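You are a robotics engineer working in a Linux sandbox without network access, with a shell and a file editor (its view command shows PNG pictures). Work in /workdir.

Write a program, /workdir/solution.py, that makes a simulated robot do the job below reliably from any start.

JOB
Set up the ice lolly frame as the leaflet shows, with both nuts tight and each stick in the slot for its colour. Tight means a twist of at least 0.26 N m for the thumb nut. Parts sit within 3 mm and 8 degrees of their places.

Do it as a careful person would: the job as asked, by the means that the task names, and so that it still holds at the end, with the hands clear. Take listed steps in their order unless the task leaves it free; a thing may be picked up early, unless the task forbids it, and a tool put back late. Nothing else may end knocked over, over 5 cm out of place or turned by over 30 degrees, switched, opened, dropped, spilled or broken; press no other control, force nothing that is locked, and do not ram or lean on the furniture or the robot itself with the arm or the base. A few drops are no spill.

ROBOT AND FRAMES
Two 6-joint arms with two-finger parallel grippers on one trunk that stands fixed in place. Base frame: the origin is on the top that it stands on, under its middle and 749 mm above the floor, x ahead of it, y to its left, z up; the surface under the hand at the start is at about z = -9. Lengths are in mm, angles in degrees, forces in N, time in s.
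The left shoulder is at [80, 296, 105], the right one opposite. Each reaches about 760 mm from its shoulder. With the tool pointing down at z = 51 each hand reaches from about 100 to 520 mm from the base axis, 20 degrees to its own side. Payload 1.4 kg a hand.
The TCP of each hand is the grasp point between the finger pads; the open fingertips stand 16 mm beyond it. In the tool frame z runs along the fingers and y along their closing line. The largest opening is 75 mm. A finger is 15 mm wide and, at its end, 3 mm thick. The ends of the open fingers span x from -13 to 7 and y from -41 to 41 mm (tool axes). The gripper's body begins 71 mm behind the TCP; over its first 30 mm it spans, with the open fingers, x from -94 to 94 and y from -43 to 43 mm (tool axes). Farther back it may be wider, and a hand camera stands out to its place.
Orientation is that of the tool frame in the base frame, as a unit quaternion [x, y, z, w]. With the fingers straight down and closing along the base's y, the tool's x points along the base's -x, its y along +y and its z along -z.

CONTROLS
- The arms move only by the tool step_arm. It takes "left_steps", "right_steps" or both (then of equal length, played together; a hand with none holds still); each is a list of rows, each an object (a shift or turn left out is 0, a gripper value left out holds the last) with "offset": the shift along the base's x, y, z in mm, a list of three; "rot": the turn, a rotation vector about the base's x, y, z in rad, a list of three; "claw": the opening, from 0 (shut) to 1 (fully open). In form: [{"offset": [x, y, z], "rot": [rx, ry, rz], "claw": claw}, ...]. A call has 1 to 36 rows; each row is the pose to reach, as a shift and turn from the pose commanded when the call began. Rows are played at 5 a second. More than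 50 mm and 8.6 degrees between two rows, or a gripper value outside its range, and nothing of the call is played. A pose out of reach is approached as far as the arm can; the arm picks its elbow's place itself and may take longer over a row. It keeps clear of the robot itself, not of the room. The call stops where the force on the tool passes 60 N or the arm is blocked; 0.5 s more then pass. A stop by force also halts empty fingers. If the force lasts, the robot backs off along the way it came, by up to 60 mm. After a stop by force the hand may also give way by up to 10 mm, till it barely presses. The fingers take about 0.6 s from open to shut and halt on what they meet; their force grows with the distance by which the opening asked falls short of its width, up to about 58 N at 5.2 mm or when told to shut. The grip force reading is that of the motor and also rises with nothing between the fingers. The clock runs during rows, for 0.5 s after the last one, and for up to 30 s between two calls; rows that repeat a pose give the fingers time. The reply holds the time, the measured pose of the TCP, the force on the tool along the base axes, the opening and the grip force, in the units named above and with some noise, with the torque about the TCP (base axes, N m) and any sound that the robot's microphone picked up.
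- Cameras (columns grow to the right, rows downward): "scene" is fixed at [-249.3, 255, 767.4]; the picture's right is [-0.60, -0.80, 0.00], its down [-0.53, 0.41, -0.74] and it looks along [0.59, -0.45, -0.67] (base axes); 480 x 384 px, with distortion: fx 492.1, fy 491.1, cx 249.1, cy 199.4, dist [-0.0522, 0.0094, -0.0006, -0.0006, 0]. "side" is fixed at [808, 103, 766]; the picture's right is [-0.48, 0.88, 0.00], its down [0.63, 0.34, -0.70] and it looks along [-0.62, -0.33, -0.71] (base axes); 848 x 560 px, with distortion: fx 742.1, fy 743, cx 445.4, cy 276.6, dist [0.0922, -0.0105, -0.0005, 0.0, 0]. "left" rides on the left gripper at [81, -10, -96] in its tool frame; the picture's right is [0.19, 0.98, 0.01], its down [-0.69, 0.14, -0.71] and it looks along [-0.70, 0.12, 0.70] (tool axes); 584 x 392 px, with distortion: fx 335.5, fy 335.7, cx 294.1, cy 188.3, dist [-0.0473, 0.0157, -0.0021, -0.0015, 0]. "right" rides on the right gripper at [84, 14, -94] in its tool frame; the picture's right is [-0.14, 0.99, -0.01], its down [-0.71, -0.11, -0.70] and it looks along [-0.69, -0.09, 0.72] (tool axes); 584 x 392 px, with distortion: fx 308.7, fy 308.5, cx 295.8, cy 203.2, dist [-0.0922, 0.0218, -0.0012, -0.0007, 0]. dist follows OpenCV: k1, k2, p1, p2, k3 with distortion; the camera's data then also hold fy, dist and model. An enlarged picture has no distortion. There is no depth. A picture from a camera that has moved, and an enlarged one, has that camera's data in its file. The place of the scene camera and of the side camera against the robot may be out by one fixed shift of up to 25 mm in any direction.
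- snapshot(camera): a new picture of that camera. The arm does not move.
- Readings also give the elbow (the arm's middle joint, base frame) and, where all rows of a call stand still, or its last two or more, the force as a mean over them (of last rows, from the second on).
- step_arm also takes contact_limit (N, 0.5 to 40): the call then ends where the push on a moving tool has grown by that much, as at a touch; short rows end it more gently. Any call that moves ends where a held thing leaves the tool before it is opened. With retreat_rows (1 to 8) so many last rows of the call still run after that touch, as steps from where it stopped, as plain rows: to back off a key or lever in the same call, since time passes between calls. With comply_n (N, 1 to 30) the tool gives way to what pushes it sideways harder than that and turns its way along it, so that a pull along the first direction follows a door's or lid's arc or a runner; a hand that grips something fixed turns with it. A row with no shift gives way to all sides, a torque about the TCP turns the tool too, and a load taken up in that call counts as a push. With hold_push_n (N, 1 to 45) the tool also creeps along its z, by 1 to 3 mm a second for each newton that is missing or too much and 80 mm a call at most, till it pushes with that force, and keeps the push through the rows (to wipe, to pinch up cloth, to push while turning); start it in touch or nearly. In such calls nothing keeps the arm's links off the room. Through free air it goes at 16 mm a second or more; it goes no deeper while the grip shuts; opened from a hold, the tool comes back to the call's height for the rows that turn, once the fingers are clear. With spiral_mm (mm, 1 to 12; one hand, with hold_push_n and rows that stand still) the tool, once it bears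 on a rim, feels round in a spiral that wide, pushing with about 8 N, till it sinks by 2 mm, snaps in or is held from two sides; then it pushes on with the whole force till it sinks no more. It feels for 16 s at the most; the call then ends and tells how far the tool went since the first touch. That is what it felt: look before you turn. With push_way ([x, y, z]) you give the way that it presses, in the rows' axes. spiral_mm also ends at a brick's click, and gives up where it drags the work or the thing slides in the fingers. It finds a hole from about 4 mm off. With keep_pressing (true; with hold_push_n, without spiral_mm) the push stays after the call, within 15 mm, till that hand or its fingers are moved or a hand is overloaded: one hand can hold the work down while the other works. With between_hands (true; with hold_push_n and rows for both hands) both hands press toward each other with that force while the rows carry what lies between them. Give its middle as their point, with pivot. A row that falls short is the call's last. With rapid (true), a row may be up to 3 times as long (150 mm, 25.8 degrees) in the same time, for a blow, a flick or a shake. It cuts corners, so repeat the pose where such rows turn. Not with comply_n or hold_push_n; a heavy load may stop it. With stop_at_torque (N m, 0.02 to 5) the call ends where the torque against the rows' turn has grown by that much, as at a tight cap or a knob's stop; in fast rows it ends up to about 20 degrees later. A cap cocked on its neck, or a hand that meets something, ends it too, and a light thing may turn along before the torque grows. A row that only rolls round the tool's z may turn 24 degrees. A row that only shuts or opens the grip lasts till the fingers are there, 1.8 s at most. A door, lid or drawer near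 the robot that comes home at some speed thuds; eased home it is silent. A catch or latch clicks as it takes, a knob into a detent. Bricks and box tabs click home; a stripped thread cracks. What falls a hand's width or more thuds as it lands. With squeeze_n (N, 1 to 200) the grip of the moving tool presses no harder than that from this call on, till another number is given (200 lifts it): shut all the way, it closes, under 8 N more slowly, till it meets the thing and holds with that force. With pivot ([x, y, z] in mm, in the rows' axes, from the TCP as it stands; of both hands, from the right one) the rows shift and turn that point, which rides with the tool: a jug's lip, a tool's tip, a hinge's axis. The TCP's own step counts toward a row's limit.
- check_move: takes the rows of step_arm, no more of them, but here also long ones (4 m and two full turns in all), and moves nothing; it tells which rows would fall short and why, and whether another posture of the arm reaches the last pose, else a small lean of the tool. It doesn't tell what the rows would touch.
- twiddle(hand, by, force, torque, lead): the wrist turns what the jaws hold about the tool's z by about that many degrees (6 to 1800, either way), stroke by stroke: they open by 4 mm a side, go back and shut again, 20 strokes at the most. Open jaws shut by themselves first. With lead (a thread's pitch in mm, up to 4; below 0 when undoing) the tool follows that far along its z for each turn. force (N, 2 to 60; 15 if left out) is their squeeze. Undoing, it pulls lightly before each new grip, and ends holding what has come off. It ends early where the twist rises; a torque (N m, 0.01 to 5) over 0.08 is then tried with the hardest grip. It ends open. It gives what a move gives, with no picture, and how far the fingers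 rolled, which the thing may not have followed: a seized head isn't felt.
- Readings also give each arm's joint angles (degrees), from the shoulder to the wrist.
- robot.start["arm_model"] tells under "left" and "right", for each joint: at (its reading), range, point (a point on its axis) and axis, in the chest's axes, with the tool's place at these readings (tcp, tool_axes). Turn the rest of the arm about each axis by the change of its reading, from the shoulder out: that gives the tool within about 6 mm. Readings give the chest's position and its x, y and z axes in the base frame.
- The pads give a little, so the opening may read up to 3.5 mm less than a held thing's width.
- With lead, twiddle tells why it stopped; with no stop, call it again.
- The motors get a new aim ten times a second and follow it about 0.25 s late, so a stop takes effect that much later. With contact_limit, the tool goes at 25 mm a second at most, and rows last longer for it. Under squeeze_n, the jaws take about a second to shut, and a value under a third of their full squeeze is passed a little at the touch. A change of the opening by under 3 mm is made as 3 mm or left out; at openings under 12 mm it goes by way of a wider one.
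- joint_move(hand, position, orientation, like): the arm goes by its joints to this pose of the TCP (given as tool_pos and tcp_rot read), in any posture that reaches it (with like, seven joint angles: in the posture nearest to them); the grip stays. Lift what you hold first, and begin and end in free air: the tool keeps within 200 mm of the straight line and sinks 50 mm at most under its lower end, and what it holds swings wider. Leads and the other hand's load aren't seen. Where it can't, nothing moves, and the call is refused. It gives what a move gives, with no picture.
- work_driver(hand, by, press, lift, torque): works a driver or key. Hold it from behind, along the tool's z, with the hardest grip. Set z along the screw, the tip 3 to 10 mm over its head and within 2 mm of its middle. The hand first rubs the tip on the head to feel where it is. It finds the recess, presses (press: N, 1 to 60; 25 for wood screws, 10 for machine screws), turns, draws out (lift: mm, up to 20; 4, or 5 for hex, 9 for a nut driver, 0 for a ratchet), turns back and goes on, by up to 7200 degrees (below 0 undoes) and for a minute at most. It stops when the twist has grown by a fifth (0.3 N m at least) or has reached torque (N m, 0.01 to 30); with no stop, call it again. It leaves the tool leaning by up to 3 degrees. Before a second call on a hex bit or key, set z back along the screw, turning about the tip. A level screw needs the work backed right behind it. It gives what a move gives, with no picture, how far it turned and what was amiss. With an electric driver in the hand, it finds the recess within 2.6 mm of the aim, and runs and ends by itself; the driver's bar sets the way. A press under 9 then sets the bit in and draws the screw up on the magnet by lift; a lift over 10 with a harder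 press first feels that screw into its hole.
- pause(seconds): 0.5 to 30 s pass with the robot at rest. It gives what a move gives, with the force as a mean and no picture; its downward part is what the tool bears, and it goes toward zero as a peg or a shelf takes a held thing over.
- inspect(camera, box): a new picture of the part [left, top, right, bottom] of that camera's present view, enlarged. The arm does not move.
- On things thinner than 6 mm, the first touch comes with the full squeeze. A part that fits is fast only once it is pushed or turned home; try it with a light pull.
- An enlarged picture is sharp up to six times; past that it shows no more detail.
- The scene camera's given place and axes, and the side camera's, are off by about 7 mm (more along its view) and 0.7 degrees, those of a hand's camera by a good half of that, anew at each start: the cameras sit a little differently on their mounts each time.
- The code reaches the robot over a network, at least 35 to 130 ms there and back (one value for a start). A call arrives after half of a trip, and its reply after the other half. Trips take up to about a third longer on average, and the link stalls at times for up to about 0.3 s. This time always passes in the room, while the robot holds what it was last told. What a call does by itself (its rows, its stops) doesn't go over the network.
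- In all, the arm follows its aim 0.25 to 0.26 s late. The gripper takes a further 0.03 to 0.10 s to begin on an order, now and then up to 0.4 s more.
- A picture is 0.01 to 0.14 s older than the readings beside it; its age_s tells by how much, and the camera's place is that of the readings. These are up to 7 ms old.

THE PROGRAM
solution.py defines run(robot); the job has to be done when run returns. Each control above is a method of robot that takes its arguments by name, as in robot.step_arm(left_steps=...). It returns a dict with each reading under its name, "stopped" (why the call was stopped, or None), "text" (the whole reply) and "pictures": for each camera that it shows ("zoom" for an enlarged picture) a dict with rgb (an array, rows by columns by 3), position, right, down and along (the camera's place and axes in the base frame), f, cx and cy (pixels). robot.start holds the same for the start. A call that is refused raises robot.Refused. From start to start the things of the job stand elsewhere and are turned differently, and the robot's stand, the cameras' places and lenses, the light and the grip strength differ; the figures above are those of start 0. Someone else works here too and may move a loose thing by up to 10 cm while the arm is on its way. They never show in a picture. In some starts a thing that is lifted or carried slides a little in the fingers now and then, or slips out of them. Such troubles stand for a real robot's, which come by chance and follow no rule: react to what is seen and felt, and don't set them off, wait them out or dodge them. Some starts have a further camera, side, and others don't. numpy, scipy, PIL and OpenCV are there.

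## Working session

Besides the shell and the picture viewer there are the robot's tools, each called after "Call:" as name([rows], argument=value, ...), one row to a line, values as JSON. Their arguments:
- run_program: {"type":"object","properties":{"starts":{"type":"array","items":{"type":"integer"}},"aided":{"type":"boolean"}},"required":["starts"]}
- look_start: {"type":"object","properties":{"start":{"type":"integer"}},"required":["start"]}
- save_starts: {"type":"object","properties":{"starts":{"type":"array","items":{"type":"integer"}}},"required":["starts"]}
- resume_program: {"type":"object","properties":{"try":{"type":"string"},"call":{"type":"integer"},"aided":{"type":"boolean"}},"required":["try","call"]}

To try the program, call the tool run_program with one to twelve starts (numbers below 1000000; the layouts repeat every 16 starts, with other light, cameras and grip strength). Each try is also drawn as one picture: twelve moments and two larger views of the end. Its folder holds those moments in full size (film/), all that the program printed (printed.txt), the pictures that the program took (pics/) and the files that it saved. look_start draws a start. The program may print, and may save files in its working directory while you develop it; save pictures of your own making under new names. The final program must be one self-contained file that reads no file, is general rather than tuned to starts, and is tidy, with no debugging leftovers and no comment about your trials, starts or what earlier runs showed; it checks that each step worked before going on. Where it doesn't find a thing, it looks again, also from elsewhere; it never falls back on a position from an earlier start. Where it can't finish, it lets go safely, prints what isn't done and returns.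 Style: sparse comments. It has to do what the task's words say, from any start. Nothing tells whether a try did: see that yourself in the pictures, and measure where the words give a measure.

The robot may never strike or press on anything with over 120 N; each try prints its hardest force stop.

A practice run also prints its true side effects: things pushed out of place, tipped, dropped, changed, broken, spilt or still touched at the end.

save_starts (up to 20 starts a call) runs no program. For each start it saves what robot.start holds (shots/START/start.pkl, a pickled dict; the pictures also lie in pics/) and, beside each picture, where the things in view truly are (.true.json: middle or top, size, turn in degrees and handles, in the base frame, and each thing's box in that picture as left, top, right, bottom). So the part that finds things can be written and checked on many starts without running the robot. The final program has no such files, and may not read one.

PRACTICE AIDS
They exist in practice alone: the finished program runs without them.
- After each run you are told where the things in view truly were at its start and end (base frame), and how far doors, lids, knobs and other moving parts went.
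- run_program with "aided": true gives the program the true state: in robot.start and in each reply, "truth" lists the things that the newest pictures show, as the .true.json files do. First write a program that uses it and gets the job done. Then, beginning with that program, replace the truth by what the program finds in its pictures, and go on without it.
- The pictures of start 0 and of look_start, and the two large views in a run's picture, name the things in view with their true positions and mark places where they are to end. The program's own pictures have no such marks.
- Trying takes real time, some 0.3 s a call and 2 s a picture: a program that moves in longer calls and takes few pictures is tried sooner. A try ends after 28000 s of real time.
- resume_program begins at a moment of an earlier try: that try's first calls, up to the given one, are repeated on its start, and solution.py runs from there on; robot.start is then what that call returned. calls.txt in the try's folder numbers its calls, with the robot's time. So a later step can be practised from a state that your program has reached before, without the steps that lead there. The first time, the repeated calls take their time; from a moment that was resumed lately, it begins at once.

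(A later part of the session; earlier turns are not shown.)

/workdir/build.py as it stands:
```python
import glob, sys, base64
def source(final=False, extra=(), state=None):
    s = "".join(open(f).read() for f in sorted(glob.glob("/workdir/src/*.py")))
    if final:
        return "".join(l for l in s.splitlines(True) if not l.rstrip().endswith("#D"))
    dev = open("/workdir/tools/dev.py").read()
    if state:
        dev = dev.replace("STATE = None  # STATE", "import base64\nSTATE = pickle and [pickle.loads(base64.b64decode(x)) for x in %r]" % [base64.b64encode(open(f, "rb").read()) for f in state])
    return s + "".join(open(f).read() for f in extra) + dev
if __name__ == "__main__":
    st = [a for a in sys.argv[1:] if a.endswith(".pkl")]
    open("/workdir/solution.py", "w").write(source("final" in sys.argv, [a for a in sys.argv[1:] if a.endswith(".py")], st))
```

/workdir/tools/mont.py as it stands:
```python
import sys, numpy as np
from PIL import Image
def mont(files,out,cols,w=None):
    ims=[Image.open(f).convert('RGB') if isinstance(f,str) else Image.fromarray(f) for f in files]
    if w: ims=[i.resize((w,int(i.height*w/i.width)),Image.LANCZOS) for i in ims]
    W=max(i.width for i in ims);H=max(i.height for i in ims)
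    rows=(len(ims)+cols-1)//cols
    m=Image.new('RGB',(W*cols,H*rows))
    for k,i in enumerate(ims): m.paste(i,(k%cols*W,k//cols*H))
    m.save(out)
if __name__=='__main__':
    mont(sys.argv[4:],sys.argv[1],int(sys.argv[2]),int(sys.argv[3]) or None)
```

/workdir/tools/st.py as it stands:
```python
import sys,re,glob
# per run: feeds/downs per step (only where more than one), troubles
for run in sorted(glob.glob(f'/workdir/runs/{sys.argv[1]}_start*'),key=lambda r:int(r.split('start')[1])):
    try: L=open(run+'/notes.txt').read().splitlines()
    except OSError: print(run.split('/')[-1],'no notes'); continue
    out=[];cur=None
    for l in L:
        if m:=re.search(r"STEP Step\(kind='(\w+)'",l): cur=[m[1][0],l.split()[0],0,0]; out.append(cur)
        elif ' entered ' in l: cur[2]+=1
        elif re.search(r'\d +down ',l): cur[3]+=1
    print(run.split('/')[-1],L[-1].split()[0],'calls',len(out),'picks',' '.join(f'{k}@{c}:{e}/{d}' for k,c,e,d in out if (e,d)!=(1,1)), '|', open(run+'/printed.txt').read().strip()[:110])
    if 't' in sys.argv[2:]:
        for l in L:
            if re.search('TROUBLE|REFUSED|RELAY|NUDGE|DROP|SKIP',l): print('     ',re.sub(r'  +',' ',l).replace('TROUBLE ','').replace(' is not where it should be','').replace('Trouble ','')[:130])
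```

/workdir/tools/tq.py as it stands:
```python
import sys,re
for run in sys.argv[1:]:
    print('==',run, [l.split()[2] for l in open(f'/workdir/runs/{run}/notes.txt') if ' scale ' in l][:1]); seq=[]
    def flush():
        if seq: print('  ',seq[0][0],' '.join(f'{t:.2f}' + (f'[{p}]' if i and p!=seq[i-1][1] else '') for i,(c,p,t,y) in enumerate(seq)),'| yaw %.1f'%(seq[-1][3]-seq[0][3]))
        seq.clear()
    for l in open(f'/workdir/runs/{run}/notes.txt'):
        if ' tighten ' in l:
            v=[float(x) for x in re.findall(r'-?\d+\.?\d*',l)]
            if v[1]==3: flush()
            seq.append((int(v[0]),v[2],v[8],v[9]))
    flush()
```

Call:
resume_program(try="027_start110", call=542, aided=true)

```text
start 110: the program ran to its end; ended at 1220 s after 206 calls; force stops 0; side effects: none; picture: runs/035_start110/film.png
truly, at the start (base frame, mm): mould stand middle [315.0, -221.0, 55.0], turned -91.0 degrees; mould rack middle [221.0, -234.0, 1.0], turned -92.0 degrees; slotted cover middle [413.0, -195.0, 1.0], turned -89.0 degrees; lolly mould middle [81.0, -84.0, 36.0], turned -110.0 degrees; green stick middle [286.0, -443.0, 54.0], turned -91.0 degrees; lolly mould middle [163.0, -17.0, 36.0], turned -86.0 degrees; yellow stick middle [354.0, -444.0, 54.0], turned -91.0 degrees; lolly mould middle [225.0, -29.0, 36.0], turned -76.0 degrees; red stick middle [216.0, -442.0, 54.0], turned -91.0 degrees; lolly mould middle [279.0, 60.0, 36.0], turned -93.0 degrees; red stick middle [249.0, -442.0, 54.0], turned -91.0 degrees; lolly mould middle [287.0, -1.0, 36.0], turned -89.0 degrees; yellow stick middle [391.0, -445.0, 54.0], turned -91.0 degrees; lolly mould middle [389.0, 43.0, 36.0], turned -80.0 degrees; green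 stick middle [321.0, -444.0, 54.0], turned -91.0 degrees; thumb nut middle [121.0, -438.0, 4.0], turned -92.0 degrees
truly, at the end (base frame, mm): mould stand middle [313.0, -222.0, 55.0], turned -91.0 degrees; mould rack middle [313.0, -222.0, 67.0], turned -91.0 degrees; slotted cover middle [314.0, -222.0, 95.0], turned -91.0 degrees; lolly mould middle [311.0, -329.0, 50.0], turned -119.0 degrees; green stick middle [315.0, -114.0, 87.0], turned -89.0 degrees; lolly mould middle [311.0, -286.0, 50.0], turned -91.0 degrees; yellow stick middle [313.0, -286.0, 87.0], turned -90.0 degrees; lolly mould middle [312.0, -244.0, 50.0], turned -76.0 degrees; red stick middle [313.0, -244.0, 87.0], turned -87.0 degrees; lolly mould middle [313.0, -158.0, 50.0], turned -91.0 degrees; red stick middle [314.0, -200.0, 87.0], turned -91.0 degrees; lolly mould middle [312.0, -201.0, 50.0], turned -100.0 degrees; yellow stick middle [314.0, -157.0, 87.0], turned -90.0 degrees; lolly mould middle [314.0, -115.0, 50.0], turned -68.0 degrees; green stick middle [312.0, -330.0, 87.0], turned -88.0 degrees; thumb nut middle [316.0, -75.0, 108.0], turned 169.0 degrees
The frame is set up.
```

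```bash
cd /workdir; grep -E "seated|TROUBLE|dragged" runs/035_start110/notes.txt | cut -c1-100; grep -h "leaflet \[" runs/027_*/notes.txt | grep -v " at " | cut -c1-150; python3 build.py; cat tools/show.py | head -30
```

```text
29    seated 0.96 [ 1.6  -0.09 -1.06 -0.09  0.63  5.56]
39    dragged [-0.04 -0.08  0.2  -0.03  0.49  0.33] [-1.5  -4.4   0.8   0.03  0.    0.05]
42    seated 0.94 [ 1.21 -0.15 -0.99 -0.11  0.39  1.43]
67    seated 0.95 [ 0.61 -0.88 -0.53  0.18  0.29 -5.93]
75    dragged [-0.77  0.58  0.4   0.07  0.39  0.3 ] [-0.7  -0.8   0.8  -0.05  0.   -0.04]
78    seated 0.94 [-0.3  -0.12 -0.76  0.03  0.14  0.71]
103    seated 0.92 [ 0.57 -0.   -1.05 -0.23 -0.01  5.84]
112    dragged [ 0.76 -0.02  0.68 -0.15 -0.23  0.59] [-1.3  -2.   -1.9   0.08 -0.05  0.02]
115    seated 0.93 [ 0.45  0.01 -0.97 -0.05  0.37 -0.05]
139    seated 0.95 [ 0.18 -0.54 -1.02  0.11  0.31  4.37]
166    seated 0.94 [ 0.53  0.51 -1.13  0.05  0.33  5.8 ]
177    dragged [ 0.61  0.06  0.59 -0.19  0.03  0.57] [-3.   -1.2  -2.    0.01 -0.02  0.04]
180    seated 0.93 [ 1.13  0.07 -0.93  0.1   0.28  0.87]
205    seated 0.93 [ 0.88 -0.06 -1.16  0.15  0.34  2.74]
50 leaflet ['red', 'yellow', 'green', 'green', 'yellow', 'red'] [0.42 0.53 0.32 0.32 0.63 0.55]
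46 leaflet ['red', 'green', 'yellow', 'yellow', 'green', 'red'] [0.78 0.51 0.8  0.8  0.46 0.78]
44 leaflet ['yellow', 'green', 'red', 'red', 'green', 'yellow'] [0.53 0.34 0.63 0.67 0.46 0.67]
56 leaflet ['red', 'green', 'yellow', 'yellow', 'green', 'red'] [0.38 0.18 0.4  0.4  0.23 0.4 ]
46 leaflet ['red', 'green', 'yellow', 'yellow', 'green', 'red'] [0.5  0.33 0.59 0.59 0.42 0.54]
45 leaflet ['green', 'yellow', 'red', 'red', 'yellow', 'green'] [0.27 0.46 0.4  0.44 0.55 0.29]
53 leaflet ['red', 'green', 'yellow', 'yellow', 'green', 'red'] [0.44 0.28 0.51 0.53 0.29 0.48]
45 leaflet ['green', 'yellow', 'red', 'red', 'yellow', 'green'] [0.23 0.68 0.38 0.46 0.52 0.2 ]
45 leaflet ['green', 'yellow', 'red', 'red', 'yellow', 'green'] [0.42 0.47 0.5  0.51 0.54 0.42]
47 leaflet ['red', 'green', 'yellow', 'yellow', 'green', 'red'] [0.45 0.37 0.45 0.45 0.36 0.46]
import sys,cv2,numpy as np
from PIL import Image
from replay import load
from mont import mont
# show.py run:call,call run:call ...   (overlays the last fits on those pictures)
ims=[]
for a in sys.argv[1:]:
    run,calls=a.split(':');D=load('/workdir/runs/'+run)
    for c in calls.split(','):
        raw=c.endswith('r');c=int(c.rstrip('r'));c=max(k for k in D['files'] if k<=c)
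        im=np.array(Image.open(D['files'][c]).convert('RGB'));S=[s for s in D['snaps'] if s[0]==c]
        last={}
        for s in S:last[(s[2],tuple(np.round(s[4].mean(0)/40)) if len(s[4]) else 0)]=s
        for s in ([] if raw else last.values()):
            for u,g in zip(s[4],s[5]): cv2.circle(im,(int(u[0]*8),int(u[1]*8)),6,(0,255,0) if g>.5 else (255,0,0),-1,cv2.LINE_AA,3)
        cv2.putText(im,f'{run}:{c}',(4,385),0,.5,(255,255,0));ims.append(im)
mont(ims,'/tmp/a.png',min(3,len(ims)) if len(ims)!=4 else 2)
```

Call:
run_program(starts=[125,126,127,128,129,130,131,132,133,134], aided=true)

```text
start 125: the program ran to its end; ended at 1242 s after 736 calls; force stops 0; side effects: none; picture: runs/036_start125/film.png
truly, at the start (base frame, mm): mould stand middle [290.0, -187.0, 54.0], turned -91.0 degrees; mould rack middle [195.0, -186.0, -1.0], turned -91.0 degrees; slotted cover middle [391.0, -186.0, -1.0], turned -92.0 degrees; lolly mould middle [68.0, -90.0, 34.0], turned -63.0 degrees; red stick middle [172.0, -398.0, 52.0], turned -95.0 degrees; lolly mould middle [110.0, -20.0, 34.0], turned -93.0 degrees; yellow stick middle [315.0, -410.0, 52.0], turned -95.0 degrees; lolly mould middle [388.0, 22.0, 34.0], turned -86.0 degrees; green stick middle [243.0, -404.0, 52.0], turned -95.0 degrees; lolly mould middle [231.0, 134.0, 34.0], turned -111.0 degrees; green stick middle [279.0, -407.0, 52.0], turned -95.0 degrees; lolly mould middle [297.0, 27.0, 34.0], turned -80.0 degrees; yellow stick middle [351.0, -414.0, 52.0], turned -95.0 degrees; lolly mould middle [215.0, 57.0, 34.0], turned -126.0 degrees; red stick middle [207.0, -401.0, 52.0], turned -95.0 degrees; thumb nut middle [148.0, -474.0, 2.0], turned -115.0 degrees
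truly, at the end (base frame, mm): mould stand middle [291.0, -177.0, 54.0], turned -91.0 degrees; mould rack middle [290.0, -178.0, 66.0], turned -91.0 degrees; slotted cover middle [291.0, -177.0, 95.0], turned -92.0 degrees; lolly mould middle [288.0, -289.0, 49.0], turned -57.0 degrees; red stick middle [293.0, -67.0, 87.0], turned -91.0 degrees; lolly mould middle [292.0, -68.0, 49.0], turned -128.0 degrees; yellow stick middle [288.0, -245.0, 87.0], turned -91.0 degrees; lolly mould middle [290.0, -156.0, 49.0], turned -91.0 degrees; green stick middle [291.0, -156.0, 87.0], turned -91.0 degrees; lolly mould middle [291.0, -112.0, 49.0], turned -110.0 degrees; green stick middle [290.0, -200.0, 87.0], turned -91.0 degrees; lolly mould middle [290.0, -201.0, 49.0], turned -91.0 degrees; yellow stick middle [292.0, -111.0, 87.0], turned -91.0 degrees; lolly mould middle [288.0, -244.0, 49.0], turned -130.0 degrees; red stick middle [287.0, -288.0, 87.0], turned -91.0 degrees; thumb nut middle [294.0, -26.0, 108.0], turned -88.0 degrees
The frame is set up.

start 126: the program ran to its end; ended at 1156 s after 708 calls; force stops 0; side effects: none; picture: runs/036_start126/film.png
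truly, at the start (base frame, mm): mould stand middle [315.0, -221.0, 55.0], turned -91.0 degrees; mould rack middle [221.0, -234.0, 1.0], turned -92.0 degrees; slotted cover middle [413.0, -195.0, 1.0], turned -89.0 degrees; lolly mould middle [81.0, -84.0, 36.0], turned -110.0 degrees; green stick middle [286.0, -443.0, 54.0], turned -91.0 degrees; lolly mould middle [163.0, -17.0, 36.0], turned -86.0 degrees; yellow stick middle [354.0, -444.0, 54.0], turned -91.0 degrees; lolly mould middle [225.0, -29.0, 36.0], turned -76.0 degrees; red stick middle [216.0, -442.0, 54.0], turned -91.0 degrees; lolly mould middle [279.0, 60.0, 36.0], turned -93.0 degrees; red stick middle [249.0, -442.0, 54.0], turned -91.0 degrees; lolly mould middle [287.0, -1.0, 36.0], turned -89.0 degrees; yellow stick middle [391.0, -445.0, 54.0], turned -91.0 degrees; lolly mould middle [389.0, 43.0, 36.0], turned -80.0 degrees; green stick middle [321.0, -444.0, 54.0], turned -91.0 degrees; thumb nut middle [121.0, -438.0, 4.0], turned -92.0 degrees
truly, at the end (base frame, mm): mould stand middle [315.0, -222.0, 55.0], turned -91.0 degrees; mould rack middle [315.0, -221.0, 67.0], turned -91.0 degrees; slotted cover middle [316.0, -222.0, 95.0], turned -91.0 degrees; lolly mould middle [313.0, -330.0, 50.0], turned -115.0 degrees; green stick middle [317.0, -114.0, 88.0], turned -90.0 degrees; lolly mould middle [313.0, -286.0, 50.0], turned -82.0 degrees; yellow stick middle [314.0, -286.0, 87.0], turned -91.0 degrees; lolly mould middle [314.0, -242.0, 50.0], turned -74.0 degrees; red stick middle [315.0, -243.0, 87.0], turned -91.0 degrees; lolly mould middle [317.0, -156.0, 50.0], turned -90.0 degrees; red stick middle [315.0, -200.0, 87.0], turned -91.0 degrees; lolly mould middle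 [315.0, -199.0, 50.0], turned -103.0 degrees; yellow stick middle [316.0, -157.0, 87.0], turned -90.0 degrees; lolly mould middle [317.0, -114.0, 50.0], turned -71.0 degrees; green stick middle [313.0, -329.0, 87.0], turned -91.0 degrees; thumb nut middle [317.0, -75.0, 108.0], turned 169.0 degrees
The frame is set up.

start 127: the program ran to its end; ended at 1270 s after 773 calls; force stops 0; side effects: none; picture: runs/036_start127/film.png
truly, at the start (base frame, mm): mould stand middle [321.0, 146.0, 54.0], turned -97.0 degrees; mould rack middle [201.0, 157.0, -2.0], turned -99.0 degrees; slotted cover middle [425.0, 136.0, -2.0], turned -97.0 degrees; lolly mould middle [230.0, 366.0, 34.0], turned -80.0 degrees; green stick middle [269.0, -65.0, 52.0], turned -96.0 degrees; lolly mould middle [189.0, 463.0, 34.0], turned -101.0 degrees; yellow stick middle [342.0, -73.0, 52.0], turned -96.0 degrees; lolly mould middle [291.0, 357.0, 34.0], turned -95.0 degrees; red stick middle [197.0, -57.0, 52.0], turned -96.0 degrees; lolly mould middle [322.0, 458.0, 34.0], turned -92.0 degrees; red stick middle [233.0, -61.0, 52.0], turned -96.0 degrees; lolly mould middle [430.0, 346.0, 34.0], turned -110.0 degrees; yellow stick middle [378.0, -77.0, 52.0], turned -96.0 degrees; lolly mould middle [367.0, 384.0, 34.0], turned -97.0 degrees; green stick middle [306.0, -69.0, 52.0], turned -96.0 degrees; thumb nut middle [148.0, -116.0, 1.0], turned -101.0 degrees
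truly, at the end (base frame, mm): mould stand middle [320.0, 147.0, 54.0], turned -97.0 degrees; mould rack middle [320.0, 146.0, 66.0], turned -97.0 degrees; slotted cover middle [320.0, 147.0, 95.0], turned -97.0 degrees; lolly mould middle [306.0, 35.0, 49.0], turned -105.0 degrees; green stick middle [333.0, 258.0, 88.0], turned -97.0 degrees; lolly mould middle [327.0, 213.0, 49.0], turned -89.0 degrees; yellow stick middle [327.0, 214.0, 88.0], turned -97.0 degrees; lolly mould middle [311.0, 79.0, 49.0], turned -101.0 degrees; red stick middle [322.0, 170.0, 88.0], turned -97.0 degrees; lolly mould middle [322.0, 168.0, 49.0], turned -110.0 degrees; red stick middle [317.0, 125.0, 88.0], turned -98.0 degrees; lolly mould middle [332.0, 257.0, 49.0], turned -118.0 degrees; yellow stick middle [312.0, 81.0, 88.0], turned -98.0 degrees; lolly mould middle [317.0, 124.0, 49.0], turned -118.0 degrees; green stick middle [306.0, 36.0, 87.0], turned -100.0 degrees; thumb nut middle [302.0, -5.0, 109.0], turned -139.0 degrees
The frame is set up.

start 128: the program ran to its end; ended at 1181 s after 683 calls; force stops 0; side effects: none; picture: runs/036_start128/film.png
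truly, at the start (base frame, mm): mould stand middle [349.0, -218.0, 46.0], turned -89.0 degrees; mould rack middle [203.0, -227.0, -4.0], turned -84.0 degrees; slotted cover middle [434.0, -215.0, -4.0], turned -90.0 degrees; lolly mould middle [214.0, -19.0, 28.0], turned -81.0 degrees; green stick middle [303.0, -448.0, 45.0], turned -87.0 degrees; lolly mould middle [349.0, 108.0, 28.0], turned -114.0 degrees; yellow stick middle [368.0, -445.0, 45.0], turned -87.0 degrees; lolly mould middle [285.0, -28.0, 28.0], turned -116.0 degrees; red stick middle [237.0, -452.0, 45.0], turned -87.0 degrees; lolly mould middle [205.0, 52.0, 28.0], turned -73.0 degrees; red stick middle [270.0, -450.0, 45.0], turned -87.0 degrees; lolly mould middle [444.0, -14.0, 28.0], turned -90.0 degrees; yellow stick middle [401.0, -443.0, 45.0], turned -87.0 degrees; lolly mould middle [394.0, 45.0, 28.0], turned -108.0 degrees; green stick middle [335.0, -446.0, 45.0], turned -87.0 degrees; thumb nut middle [378.0, -523.0, -1.0], turned -75.0 degrees
truly, at the end (base frame, mm): mould stand middle [349.0, -218.0, 46.0], turned -89.0 degrees; mould rack middle [348.0, -219.0, 58.0], turned -89.0 degrees; slotted cover middle [349.0, -217.0, 84.0], turned -89.0 degrees; lolly mould middle [349.0, -321.0, 42.0], turned -84.0 degrees; green stick middle [348.0, -116.0, 77.0], turned -89.0 degrees; lolly mould middle [348.0, -117.0, 42.0], turned -113.0 degrees; yellow stick middle [350.0, -279.0, 77.0], turned -94.0 degrees; lolly mould middle [349.0, -280.0, 42.0], turned -110.0 degrees; red stick middle [349.0, -237.0, 77.0], turned -89.0 degrees; lolly mould middle [349.0, -240.0, 42.0], turned -74.0 degrees; red stick middle [348.0, -197.0, 77.0], turned -89.0 degrees; lolly mould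 middle [348.0, -159.0, 42.0], turned -101.0 degrees; yellow stick middle [348.0, -156.0, 77.0], turned -89.0 degrees; lolly mould middle [348.0, -199.0, 42.0], turned -105.0 degrees; green stick middle [350.0, -320.0, 77.0], turned -89.0 degrees; thumb nut middle [351.0, -357.0, 97.0], turned -78.0 degrees
The frame is set up.

start 129: the program ran to its end; ended at 1406 s after 869 calls; force stops 0; side effects: none; picture: runs/036_start129/film.png
truly, at the start (base frame, mm): mould stand middle [336.0, -172.0, 51.0], turned -87.0 degrees; mould rack middle [199.0, -177.0, 0.0], turned -99.0 degrees; slotted cover middle [438.0, -169.0, 0.0], turned -88.0 degrees; lolly mould middle [181.0, 10.0, 33.0], turned -83.0 degrees; red stick middle [253.0, -411.0, 50.0], turned -85.0 degrees; lolly mould middle [100.0, 53.0, 33.0], turned -74.0 degrees; green stick middle [319.0, -406.0, 50.0], turned -85.0 degrees; lolly mould middle [264.0, 21.0, 33.0], turned -97.0 degrees; yellow stick middle [384.0, -400.0, 50.0], turned -85.0 degrees; lolly mould middle [180.0, 79.0, 33.0], turned -94.0 degrees; yellow stick middle [417.0, -398.0, 50.0], turned -85.0 degrees; lolly mould middle [341.0, 31.0, 33.0], turned -77.0 degrees; green stick middle [351.0, -403.0, 50.0], turned -85.0 degrees; lolly mould middle [423.0, 36.0, 33.0], turned -58.0 degrees; red stick middle [286.0, -409.0, 50.0], turned -85.0 degrees; thumb nut middle [108.0, -467.0, 3.0], turned -92.0 degrees
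truly, at the end (base frame, mm): mould stand middle [334.0, -145.0, 51.0], turned -88.0 degrees; mould rack middle [333.0, -146.0, 62.0], turned -88.0 degrees; slotted cover middle [334.0, -145.0, 88.0], turned -88.0 degrees; lolly mould middle [337.0, -247.0, 46.0], turned -93.0 degrees; red stick middle [330.0, -44.0, 81.0], turned -88.0 degrees; lolly mould middle [332.0, -126.0, 46.0], turned -81.0 degrees; green stick middle [332.0, -84.0, 81.0], turned -89.0 degrees; lolly mould middle [335.0, -207.0, 46.0], turned -102.0 degrees; yellow stick middle [335.0, -166.0, 81.0], turned -88.0 degrees; lolly mould middle [334.0, -166.0, 46.0], turned -100.0 degrees; yellow stick middle [428.0, -361.0, 2.0], turned -90.0 degrees; lolly mould middle [330.0, -86.0, 46.0], turned -79.0 degrees; green stick middle [353.0, -403.0, 50.0], turned -85.0 degrees; lolly mould middle [328.0, -45.0, 46.0], turned -49.0 degrees; red stick middle [287.0, -408.0, 50.0], turned -85.0 degrees; thumb nut middle [328.0, -7.0, 101.0], turned 146.0 degrees
Stopped: the yellow stick cannot be taken up where it lies. Not done: stick (3).

start 130: the program ran to its end; ended at 1238 s after 725 calls; force stops 0; side effects: none; picture: runs/036_start130/film.png
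truly, at the start (base frame, mm): mould stand middle [353.0, -184.0, 59.0], turned -85.0 degrees; mould rack middle [215.0, -189.0, 5.0], turned -75.0 degrees; slotted cover middle [442.0, -134.0, 5.0], turned -82.0 degrees; lolly mould middle [194.0, 17.0, 40.0], turned -78.0 degrees; green stick middle [322.0, -409.0, 58.0], turned -84.0 degrees; lolly mould middle [151.0, 81.0, 40.0], turned -85.0 degrees; yellow stick middle [390.0, -402.0, 58.0], turned -84.0 degrees; lolly mould middle [282.0, 22.0, 40.0], turned -96.0 degrees; red stick middle [252.0, -416.0, 58.0], turned -84.0 degrees; lolly mould middle [210.0, 114.0, 40.0], turned -73.0 degrees; red stick middle [285.0, -412.0, 58.0], turned -84.0 degrees; lolly mould middle [350.0, 44.0, 40.0], turned -88.0 degrees; yellow stick middle [428.0, -399.0, 58.0], turned -84.0 degrees; lolly mould middle [318.0, 113.0, 40.0], turned -81.0 degrees; green stick middle [355.0, -406.0, 58.0], turned -84.0 degrees; thumb nut middle [219.0, -489.0, 8.0], turned -82.0 degrees
truly, at the end (base frame, mm): mould stand middle [351.0, -185.0, 59.0], turned -86.0 degrees; mould rack middle [350.0, -184.0, 71.0], turned -86.0 degrees; slotted cover middle [351.0, -184.0, 99.0], turned -86.0 degrees; lolly mould middle [358.0, -292.0, 54.0], turned -80.0 degrees; green stick middle [342.0, -76.0, 92.0], turned -85.0 degrees; lolly mould middle [354.0, -249.0, 54.0], turned -88.0 degrees; yellow stick middle [346.0, -118.0, 92.0], turned -86.0 degrees; lolly mould middle [352.0, -205.0, 54.0], turned -106.0 degrees; red stick middle [352.0, -206.0, 92.0], turned -85.0 degrees; lolly mould middle [348.0, -162.0, 54.0], turned -72.0 degrees; red stick middle [348.0, -162.0, 92.0], turned -85.0 degrees; lolly mould middle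 [344.0, -119.0, 54.0], turned -90.0 degrees; yellow stick middle [355.0, -249.0, 92.0], turned -85.0 degrees; lolly mould middle [341.0, -75.0, 54.0], turned -74.0 degrees; green stick middle [358.0, -293.0, 92.0], turned -86.0 degrees; thumb nut middle [339.0, -36.0, 113.0], turned -78.0 degrees
The frame is set up.

start 131: the program ran to its end; ended at 1326 s after 762 calls; force stops 0; side effects: none; picture: runs/036_start131/film.png
truly, at the start (base frame, mm): mould stand middle [353.0, 108.0, 48.0], turned -106.0 degrees; mould rack middle [227.0, 152.0, -2.0], turned -110.0 degrees; slotted cover middle [446.0, 101.0, -2.0], turned -102.0 degrees; lolly mould middle [246.0, 366.0, 30.0], turned -114.0 degrees; red stick middle [194.0, -61.0, 46.0], turned -104.0 degrees; green stick middle [257.0, -77.0, 46.0], turned -104.0 degrees; lolly mould middle [499.0, 304.0, 30.0], turned -112.0 degrees; yellow stick middle [320.0, -92.0, 46.0], turned -104.0 degrees; lolly mould middle [353.0, 335.0, 30.0], turned -74.0 degrees; yellow stick middle [351.0, -100.0, 46.0], turned -104.0 degrees; lolly mould middle [425.0, 300.0, 30.0], turned -117.0 degrees; green stick middle [288.0, -85.0, 46.0], turned -104.0 degrees; lolly mould middle [414.0, 388.0, 30.0], turned -83.0 degrees; red stick middle [226.0, -69.0, 46.0], turned -104.0 degrees; thumb nut middle [94.0, -75.0, 1.0], turned -116.0 degrees; thumb nut middle [279.0, -186.0, 1.0], turned -133.0 degrees
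truly, at the end (base frame, mm): mould stand middle [351.0, 113.0, 48.0], turned -106.0 degrees; mould rack middle [350.0, 112.0, 59.0], turned -106.0 degrees; slotted cover middle [351.0, 112.0, 84.0], turned -106.0 degrees; lolly mould middle [322.0, 17.0, 43.0], turned -145.0 degrees; red stick middle [379.0, 209.0, 78.0], turned -106.0 degrees; lolly mould middle [366.0, 169.0, 43.0], turned -161.0 degrees; green stick middle [368.0, 170.0, 78.0], turned -106.0 degrees; lolly mould middle [378.0, 208.0, 43.0], turned -123.0 degrees; yellow stick middle [357.0, 132.0, 78.0], turned -106.0 degrees; lolly mould middle [334.0, 56.0, 43.0], turned -93.0 degrees; yellow stick middle [345.0, 94.0, 78.0], turned -107.0 degrees; lolly mould middle [344.0, 94.0, 43.0], turned -133.0 degrees; green stick middle [334.0, 55.0, 78.0], turned -106.0 degrees; lolly mould middle [355.0, 132.0, 43.0], turned -108.0 degrees; red stick middle [323.0, 17.0, 78.0], turned -107.0 degrees; thumb nut middle [389.0, 243.0, 97.0], turned -136.0 degrees
The frame is set up.

start 132: the program ran to its end; ended at 1286 s after 742 calls; force stops 0; side effects: none; picture: runs/036_start132/film.png
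truly, at the start (base frame, mm): mould stand middle [286.0, -254.0, 53.0], turned -101.0 degrees; mould rack middle [182.0, -247.0, 3.0], turned -111.0 degrees; slotted cover middle [367.0, -284.0, 3.0], turned -100.0 degrees; lolly mould middle [135.0, -48.0, 35.0], turned -112.0 degrees; red stick middle [122.0, -442.0, 52.0], turned -100.0 degrees; lolly mould middle [160.0, 26.0, 35.0], turned -100.0 degrees; yellow stick middle [251.0, -464.0, 52.0], turned -100.0 degrees; lolly mould middle [230.0, -47.0, 35.0], turned -126.0 degrees; green stick middle [187.0, -453.0, 52.0], turned -100.0 degrees; lolly mould middle [255.0, 28.0, 35.0], turned -136.0 degrees; green stick middle [219.0, -459.0, 52.0], turned -100.0 degrees; lolly mould middle [410.0, -59.0, 35.0], turned -131.0 degrees; yellow stick middle [284.0, -470.0, 52.0], turned -100.0 degrees; lolly mould middle [328.0, -1.0, 35.0], turned -92.0 degrees; red stick middle [154.0, -447.0, 52.0], turned -100.0 degrees; thumb nut middle [33.0, -515.0, 6.0], turned -102.0 degrees
truly, at the end (base frame, mm): mould stand middle [293.0, -257.0, 53.0], turned -103.0 degrees; mould rack middle [292.0, -258.0, 65.0], turned -103.0 degrees; slotted cover middle [293.0, -256.0, 91.0], turned -103.0 degrees; lolly mould middle [269.0, -357.0, 49.0], turned -125.0 degrees; red stick middle [271.0, -355.0, 84.0], turned -102.0 degrees; lolly mould middle [287.0, -278.0, 49.0], turned -112.0 degrees; yellow stick middle [280.0, -316.0, 84.0], turned -102.0 degrees; lolly mould middle [279.0, -317.0, 49.0], turned -126.0 degrees; green stick middle [298.0, -237.0, 84.0], turned -102.0 degrees; lolly mould middle [295.0, -238.0, 49.0], turned -137.0 degrees; green stick middle [289.0, -277.0, 84.0], turned -102.0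 degrees; lolly mould middle [313.0, -159.0, 49.0], turned -137.0 degrees; yellow stick middle [306.0, -197.0, 84.0], turned -102.0 degrees; lolly mould middle [305.0, -199.0, 49.0], turned -91.0 degrees; red stick middle [315.0, -158.0, 84.0], turned -103.0 degrees; thumb nut middle [324.0, -123.0, 103.0], turned -96.0 degrees
The frame is set up.

start 133: the program ran to its end; ended at 1267 s after 802 calls; force stops 0; side effects: none; picture: runs/036_start133/film.png
truly, at the start (base frame, mm): mould stand middle [307.0, -234.0, 50.0], turned -93.0 degrees; mould rack middle [198.0, -228.0, -2.0], turned -82.0 degrees; slotted cover middle [420.0, -188.0, -2.0], turned -91.0 degrees; lolly mould middle [207.0, -26.0, 31.0], turned -92.0 degrees; red stick middle [222.0, -444.0, 49.0], turned -90.0 degrees; lolly mould middle [323.0, 113.0, 31.0], turned -101.0 degrees; green stick middle [291.0, -444.0, 49.0], turned -90.0 degrees; lolly mould middle [267.0, -18.0, 31.0], turned -71.0 degrees; yellow stick middle [358.0, -443.0, 49.0], turned -90.0 degrees; lolly mould middle [186.0, 58.0, 31.0], turned -93.0 degrees; yellow stick middle [394.0, -443.0, 49.0], turned -90.0 degrees; lolly mould middle [333.0, -21.0, 31.0], turned -90.0 degrees; green stick middle [325.0, -443.0, 49.0], turned -90.0 degrees; lolly mould middle [460.0, 58.0, 31.0], turned -72.0 degrees; red stick middle [254.0, -444.0, 49.0], turned -90.0 degrees; thumb nut middle [232.0, -565.0, 1.0], turned -92.0 degrees
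truly, at the end (base frame, mm): mould stand middle [307.0, -234.0, 50.0], turned -93.0 degrees; mould rack middle [307.0, -235.0, 62.0], turned -93.0 degrees; slotted cover middle [308.0, -234.0, 89.0], turned -93.0 degrees; lolly mould middle [303.0, -342.0, 45.0], turned -71.0 degrees; red stick middle [303.0, -341.0, 82.0], turned -92.0 degrees; lolly mould middle [311.0, -172.0, 46.0], turned -109.0 degrees; green stick middle [311.0, -171.0, 82.0], turned -92.0 degrees; lolly mould middle [307.0, -256.0, 45.0], turned -60.0 degrees; yellow stick middle [306.0, -255.0, 82.0], turned -93.0 degrees; lolly mould middle [305.0, -299.0, 45.0], turned -95.0 degrees; yellow stick middle [308.0, -213.0, 82.0], turned -93.0 degrees; lolly mould middle [309.0, -214.0, 45.0], turned -98.0 degrees; green stick middle [304.0, -298.0, 82.0], turned -93.0 degrees; lolly mould middle [312.0, -129.0, 46.0], turned -63.0 degrees; red stick middle [312.0, -128.0, 82.0], turned -93.0 degrees; thumb nut middle [314.0, -90.0, 103.0], turned 85.0 degrees
The frame is set up.

start 134: the program ran to its end; ended at 1281 s after 759 calls; force stops 0; side effects: none; picture: runs/036_start134/film.png
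truly, at the start (base frame, mm): mould stand middle [315.0, -207.0, 53.0], turned -87.0 degrees; mould rack middle [209.0, -203.0, -1.0], turned -94.0 degrees; slotted cover middle [401.0, -211.0, -1.0], turned -91.0 degrees; lolly mould middle [120.0, -33.0, 33.0], turned -109.0 degrees; yellow stick middle [317.0, -425.0, 51.0], turned -93.0 degrees; lolly mould middle [113.0, 37.0, 33.0], turned -120.0 degrees; green stick middle [248.0, -421.0, 51.0], turned -93.0 degrees; lolly mould middle [251.0, -1.0, 33.0], turned -112.0 degrees; red stick middle [178.0, -418.0, 51.0], turned -93.0 degrees; lolly mould middle [234.0, 68.0, 33.0], turned -103.0 degrees; red stick middle [213.0, -420.0, 51.0], turned -93.0 degrees; lolly mould middle [400.0, 26.0, 33.0], turned -101.0 degrees; green stick middle [282.0, -423.0, 51.0], turned -93.0 degrees; lolly mould middle [318.0, 102.0, 33.0], turned -115.0 degrees; yellow stick middle [352.0, -427.0, 51.0], turned -93.0 degrees; thumb nut middle [116.0, -485.0, 2.0], turned -80.0 degrees
truly, at the end (base frame, mm): mould stand middle [314.0, -207.0, 53.0], turned -87.0 degrees; mould rack middle [314.0, -208.0, 65.0], turned -87.0 degrees; slotted cover middle [315.0, -206.0, 92.0], turned -87.0 degrees; lolly mould middle [318.0, -316.0, 48.0], turned -114.0 degrees; yellow stick middle [320.0, -314.0, 85.0], turned -87.0 degrees; lolly mould middle [314.0, -229.0, 48.0], turned -138.0 degrees; green stick middle [312.0, -142.0, 85.0], turned -88.0 degrees; lolly mould middle [316.0, -273.0, 48.0], turned -126.0 degrees; red stick middle [315.0, -227.0, 85.0], turned -88.0 degrees; lolly mould middle [312.0, -187.0, 48.0], turned -99.0 degrees; red stick middle [313.0, -184.0, 85.0], turned -87.0 degrees; lolly mould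 middle [308.0, -101.0, 48.0], turned -102.0 degrees; green stick middle [317.0, -270.0, 85.0], turned -87.0 degrees; lolly mould middle [310.0, -144.0, 48.0], turned -116.0 degrees; yellow stick middle [310.0, -100.0, 85.0], turned -86.0 degrees; thumb nut middle [308.0, -61.0, 105.0], turned -66.0 degrees
The frame is set up.
```

```bash
cd /workdir; python3 tools/st.py 036 t | cut -c1-200; python3 tools/tq.py 036_start129 036_start125 036_start132 | cut -c1-260
```

```text
036_start125 736 calls 16 picks r@46:1/4 | The frame is set up.
      85 Lost the rack
036_start126 708 calls 16 picks s@666:4/1 | The frame is set up.
036_start127 773 calls 22 picks s@579:0/0 s@596:0/0 s@603:0/0 s@679:0/0 s@692:0/0 s@707:0/0 | The frame is set up.
      585 Lost the yellow stick
      602 the yellow stick has shifted
      609 the yellow stick has shifted
      681 Lost the yellow stick
      696 Lost the yellow stick
      713 Lost the yellow stick
036_start128 683 calls 16 picks m@189:1/2 | The frame is set up.
036_start129 869 calls 15 picks s@588:18/0 s@773:7/1 s@867:0/0 | Stopped: the yellow stick cannot be taken up where it lies. Not done: stick (3).
      636 the yellow stick does not go in
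      686 the yellow stick does not go in
      735 the yellow stick does not go in
      821 the yellow stick does not go in
      867 Hopeless the yellow stick cannot be taken up where it lies
036_start130 725 calls 16 picks c@207:1/2 s@581:7/1 | The frame is set up.
      628 the red stick does not go in
036_start131 762 calls 17 picks r@53:1/2 n@271:2/1 n@302:0/0 | The frame is set up.
      83 Lost the rack
      308 Blocked the left hand met something
036_start132 742 calls 16 picks n@253:1/2 s@640:3/1 | The frame is set up.
036_start133 802 calls 16 picks c@216:1/2 s@666:7/1 s@766:3/1 | The frame is set up.
      715 the yellow stick does not go in
036_start134 759 calls 16 picks s@569:3/1 s@672:9/1 | The frame is set up.
      722 the yellow stick does not go in
== 036_start129 ['0.9655']
   351 -0.05 | yaw 0.0
   352 0.14 0.15[0.0] 0.18[0.25] 0.21[1.0] 0.09[4.0] 0.12[6.83] 0.14[8.07] | yaw 0.0
   426 0.21 0.30[9.68] 0.35[10.73] 0.40[11.08] 0.38[10.9] 0.43[11.18] -0.11[4.0] -0.08[5.78] -0.08[6.88] | yaw 0.0
   455 0.22 0.16[7.95] 0.25[8.78] 0.23[8.38] 0.19[7.95] 0.19[8.53] 0.30[8.62] 0.39[9.28] 0.28[8.93] 0.34[8.73] 0.35[8.9] 0.34[8.93] 0.39[8.75] 0.38[8.55] 0.43[9.28] 0.41[9.2] 0.43[9.38] 0.40[9.05] 0.45[8.85] 0.48[8.9] 0.48[8.83] 0.50[8.8] 0.51[9.43] 0.57[8.73]
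   520 0.22 0.52[10.75] 0.61[11.75] | yaw -0.1
== 036_start125 ['1.0539']
   402 -0.10 | yaw 0.0
   403 0.15 0.24[0.53] -0.14[3.95] -0.03[6.15] -0.12[8.82] | yaw 0.0
   486 0.13 0.16[9.9] 0.26[11.62] 0.28[11.32] 0.35[11.82] 0.42[11.85] 0.40[12.05] -0.19[4.0] -0.14[5.12] -0.17[5.08] | yaw 0.4
   516 0.16 0.21[6.78] 0.21[6.85] 0.28[6.3] 0.23[6.8] 0.28[6.4] 0.29[6.7] 0.38[6.2] 0.35[7.28] 0.35[6.98] 0.38[6.83] 0.36[7.38] 0.39[7.47] 0.48[6.9] 0.44[7.62] 0.49[7.37] 0.47[7.62] 0.54[7.32] 0.56[7.25] -0.12[4.0] -0.10[6.2] -0.10[7.68] | yaw 0.3
   570 0.27 0.53[9.83] 0.78[10.38] | yaw -0.1
== 036_start132 ['0.9633']
   390 0.00 | yaw 0.0
   391 0.12 0.11[1.85] 0.15[0.8] 0.13[1.62] 0.15[1.32] 0.20[0.82] 0.25[1.5] -0.02[4.0] 0.01[6.65] 0.02[8.28] | yaw 0.0
   485 0.16 0.22[7.65] 0.19[8.43] 0.15 0.27[8.98] 0.28[9.13] 0.29 0.31[9.05] 0.29[9.58] 0.30[9.73] 0.31[9.6] 0.42[9.8] 0.43[10.38] -0.17[4.0] -0.17[5.67] -0.17[5.83] | yaw -0.6
   527 0.17 0.35[5.92] 0.36[6.77] 0.38[7.35] 0.42[6.65] 0.42[6.62] 0.49[6.77] -0.20[4.0] -0.19[6.05] -0.16[7.4] | yaw -0.1
   557 0.29 0.44[9.05] 0.39[9.25] 0.33[8.93] 0.36[9.28] 0.46[9.15] 0.44[9.35] 0.47[9.75] 0.47[10.03] 0.56[10.5] 0.64[10.3] | yaw 0.2
```

```bash
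cd /workdir; f=runs/036_start129/notes.txt; n=$(grep -n "STEP Step(kind='stick'" $f | sed -n 4p | cut -d: -f1); sed -n "${n},\$p" $f | cut -c1-200 | head -70
```

```text
773 STEP Step(kind='stick', colour='yellow', x=np.float64(-21.0), z=39, entry=101) [0.0, 0.57, 0.0, 0.0]
773 pick yellow stick right [ 383.02 -406.75    5.79   -1.67   -1.     95.76] tilt 20.00
775    sight yellow stick 0.89 [ 0.57  0.52 -0.03  1.42 -0.44 -1.39]
777    sight yellow stick 0.86 [-0.39  0.2  -0.04 -0.06  0.06 -0.3 ]
779    sight yellow stick 0.88 [-0.63  0.91 -0.07  0.19  0.76 -3.82]
780    settle 1 [ 0.25 -0.05  0.13  0.27  0.03  0.07]
781    shut 13.20 [ 0.39 -0.13  0.32 -0.2   0.17  0.04] [-0.53 -0.02  0.13  0.02  0.01  0.01]
783    hold yellow stick 13.20 [0.7  0.71 0.72] [ 0.19  1.08  0.32 -1.76 -8.29  0.96] SLID
785    hold yellow stick 12.90 [0.71 0.72 0.69] [ 0.12 -0.66 -0.3  -0.63 -4.29 -0.27] SLID
786    stand 0.89 [-0.05 -0.66 -0.24  0.    0.    0.  ] [0.04 0.09 0.16 0.02 0.02 0.02]
787   attempt 0
789    hold yellow stick 12.90 [0.87 0.86 0.83] [ 0.27 -0.4  -0.19 -0.08 -0.02 -0.01] 
790    settle 0 [ 0.14  0.62 -0.29  0.14  0.62 -0.29]
791 stopped right stopped in row 6 (right hand): the force on the tool changed by as much as was asked; the commanded pose now lies on the row's line, as far along as the tool got
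792    hold yellow stick 12.90 [0.88 0.84 0.82] [ 0.07 -0.03 -0.14 -0.07 -0.02 -0.1 ] 
792    entered [-0.57  1.03 -0.64 -0.57  1.03 -0.64] [-2.5  -1.5  -1.6   0.01  0.    0.02]
792   attempt 1
794    hold yellow stick 12.90 [0.87 0.85 0.84] [ 0.33 -0.35 -0.07 -0.15 -0.02  0.06] 
795    settle 0 [-0.76 -0.35  0.6  -0.76 -0.35  0.6 ]
796 stopped right stopped in row 6 (right hand): the force on the tool changed by as much as was asked; the commanded pose now lies on the row's line, as far along as the tool got
797    hold yellow stick 12.90 [0.82 0.79 0.8 ] [ 0.29 -0.25 -0.05 -0.11 -0.03  0.1 ] 
797    entered [ 0.14  0.31 -0.81  0.14  0.31 -0.81] [-2.9  -0.8  -1.6  -0.01 -0.02  0.  ]
797   attempt 2
799    hold yellow stick 12.90 [0.88 0.85 0.83] [ 0.09 -0.48 -0.23 -0.08 -0.03 -0.14] 
800    settle 0 [ 0.66 -0.64 -0.05  0.66 -0.64 -0.05]
801 stopped right stopped in row 5 (right hand): the force on the tool changed by as much as was asked; the commanded pose now lies on the row's line, as far along as the tool got
802    hold yellow stick 12.90 [0.85 0.85 0.76] [ 0.1  -0.17 -0.15 -0.21 -0.03 -0.02] 
802    entered [ 0.81  1.41 -0.72  0.81  1.41 -0.72] [-2.5  -1.9  -0.4  -0.02 -0.02 -0.01]
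802   attempt 3
804    hold yellow stick 12.90 [0.88 0.85 0.83] [ 0.25 -0.23 -0.19  0.04  0.01 -0.07] 
806    settle 1 [-0.92  0.08 -0.1  -0.92  0.08 -0.1 ]
807 stopped right stopped in row 5 (right hand): the force on the tool changed by as much as was asked; the commanded pose now lies on the row's line, as far along as the tool got
808    hold yellow stick 12.90 [0.88 0.85 0.83] [-0.07 -0.08 -0.1  -0.11 -0.01  0.01] 
808    entered [-0.56  0.25 -0.6  -0.56  0.25 -0.6 ] [-4.7  -2.5  -3.7   0.02 -0.02  0.  ]
808   attempt 4
810    hold yellow stick 12.90 [0.77 0.76 0.83] [ 0.08 -0.43 -0.53 -0.35 -1.7  -0.07] SLID
813    settle 2 [-0.23  0.11 -0.05 -0.23  0.11 -0.05]
814 stopped right stopped in row 6 (right hand): the force on the tool changed by as much as was asked; the commanded pose now lies on the row's line, as far along as the tool got
815    hold yellow stick 12.90 [0.84 0.82 0.81] [ 0.05 -0.02  0.17  0.04  0.05 -0.13] 
815    entered [-0.88  0.8  -1.46 -0.88  0.8  -1.46] [-3.1   0.   -1.6  -0.05 -0.02 -0.02]
815   attempt 5
817    hold yellow stick 12.90 [0.77 0.84 0.72] [ 0.88 -0.15 -0.05  0.6   2.32  0.  ] SLID
819    settle 1 [-0.14 -0.97 -0.2  -0.14 -0.97 -0.2 ]
820 stopped right stopped in row 6 (right hand): the force on the tool changed by as much as was asked; the commanded pose now lies on the row's line, as far along as the tool got
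821    hold yellow stick 12.90 [0.89 0.86 0.83] [-0.44  0.15 -0.02 -0.14  0.01  0.21] 
821    entered [ 0.84  0.57 -1.04  0.84  0.57 -1.04] [-1.3  -0.9  -0.6  -0.02  0.01  0.03]
821 TROUBLE Trouble the yellow stick does not go in
834    measured 0.31 [-9.27 -2.18  0.   -0.    0.   -1.43] [0.04 0.03 0.01 0.01 0.01 0.02]
838 again stand 120 11 [0.7, 0.72, 0.48, 0.71, 0.58, 0.49, 0.68]
844    close 0.65 [ 330.87 -152.12   -0.16   -0.68    0.8   -88.35]
844       TRUE mould stand [334.0, -145.0, 51.0] -88.00 tilt 0 [-5.0, 106.0] off [ 3.1  7.1 -3.3] stand [([334.0, -145.0, 51.0], -88.0)]
848 again stand 120 11 [0.54, 0.55, 0.51]
854    close 0.66 [ 331.1  -150.9     1.98    0.95   -0.18   92.34]
854       TRUE mould stand [334.0, -145.0, 51.0] -88.00 tilt 0 [-5.0, 106.0] off [ 2.9  6.  -5.5] stand [([334.0, -145.0, 51.0], -88.0)]
856    hold yellow stick 12.90 [0.72 0.71 0.65] [ 1.58  0.22 -0.99  2.47 -0.12 -0.25] 
857    stand 0.52 [-0.88 -1.01 -0.32  0.   -0.01 -0.03] [0.15 0.1  0.21 0.02 0.02 0.02]
858   attempt 0
860    hold yellow stick 12.90 [0.8  0.66 0.78] [ 1.6   0.66 -1.04  2.3  -0.13 -0.18] 
861    settle 0 [ 0.77 -0.03  0.45  0.77 -0.03  0.45]
863    hold yellow stick 12.90 [0.79 0.82 0.87] [ 1.74  0.15 -2.49  1.24 -5.1  -0.52] SLID
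863    entered [ -1.49  -6.59 -13.2   -1.49  -6.59 -13.2 ] [ 2.7   1.6   1.5  -0.01  0.01  0.01]
864    down [-0.09 -1.33  0.83 -0.57 -0.06 -0.09] [ 2.7   1.5   5.7  -0.14 -0.06 -0.01]
867    seated 0.97 [ 0.24  0.53 -0.53 -0.    0.07  0.11]
867       TRUE yellow stick [335.0, -166.0, 81.0] -88.00 tilt 0 [33.0, 130.0] off [-0.   6.3 -4.1] stand [([334.0, -145.0, 51.0], -88.0)]
867 CHECKPOINT 867
867 STEP Step(kind='stick', colour='yellow', x=np.float64(21.0), z=39, entry=101) [0.0, 0.0]
867 TROUBLE Hopeless the yellow stick cannot be taken up where it lies
867 Traceback (most recent call last):
  File "solution.py", line 1959, in run
    job.do(job.todo[0])
```

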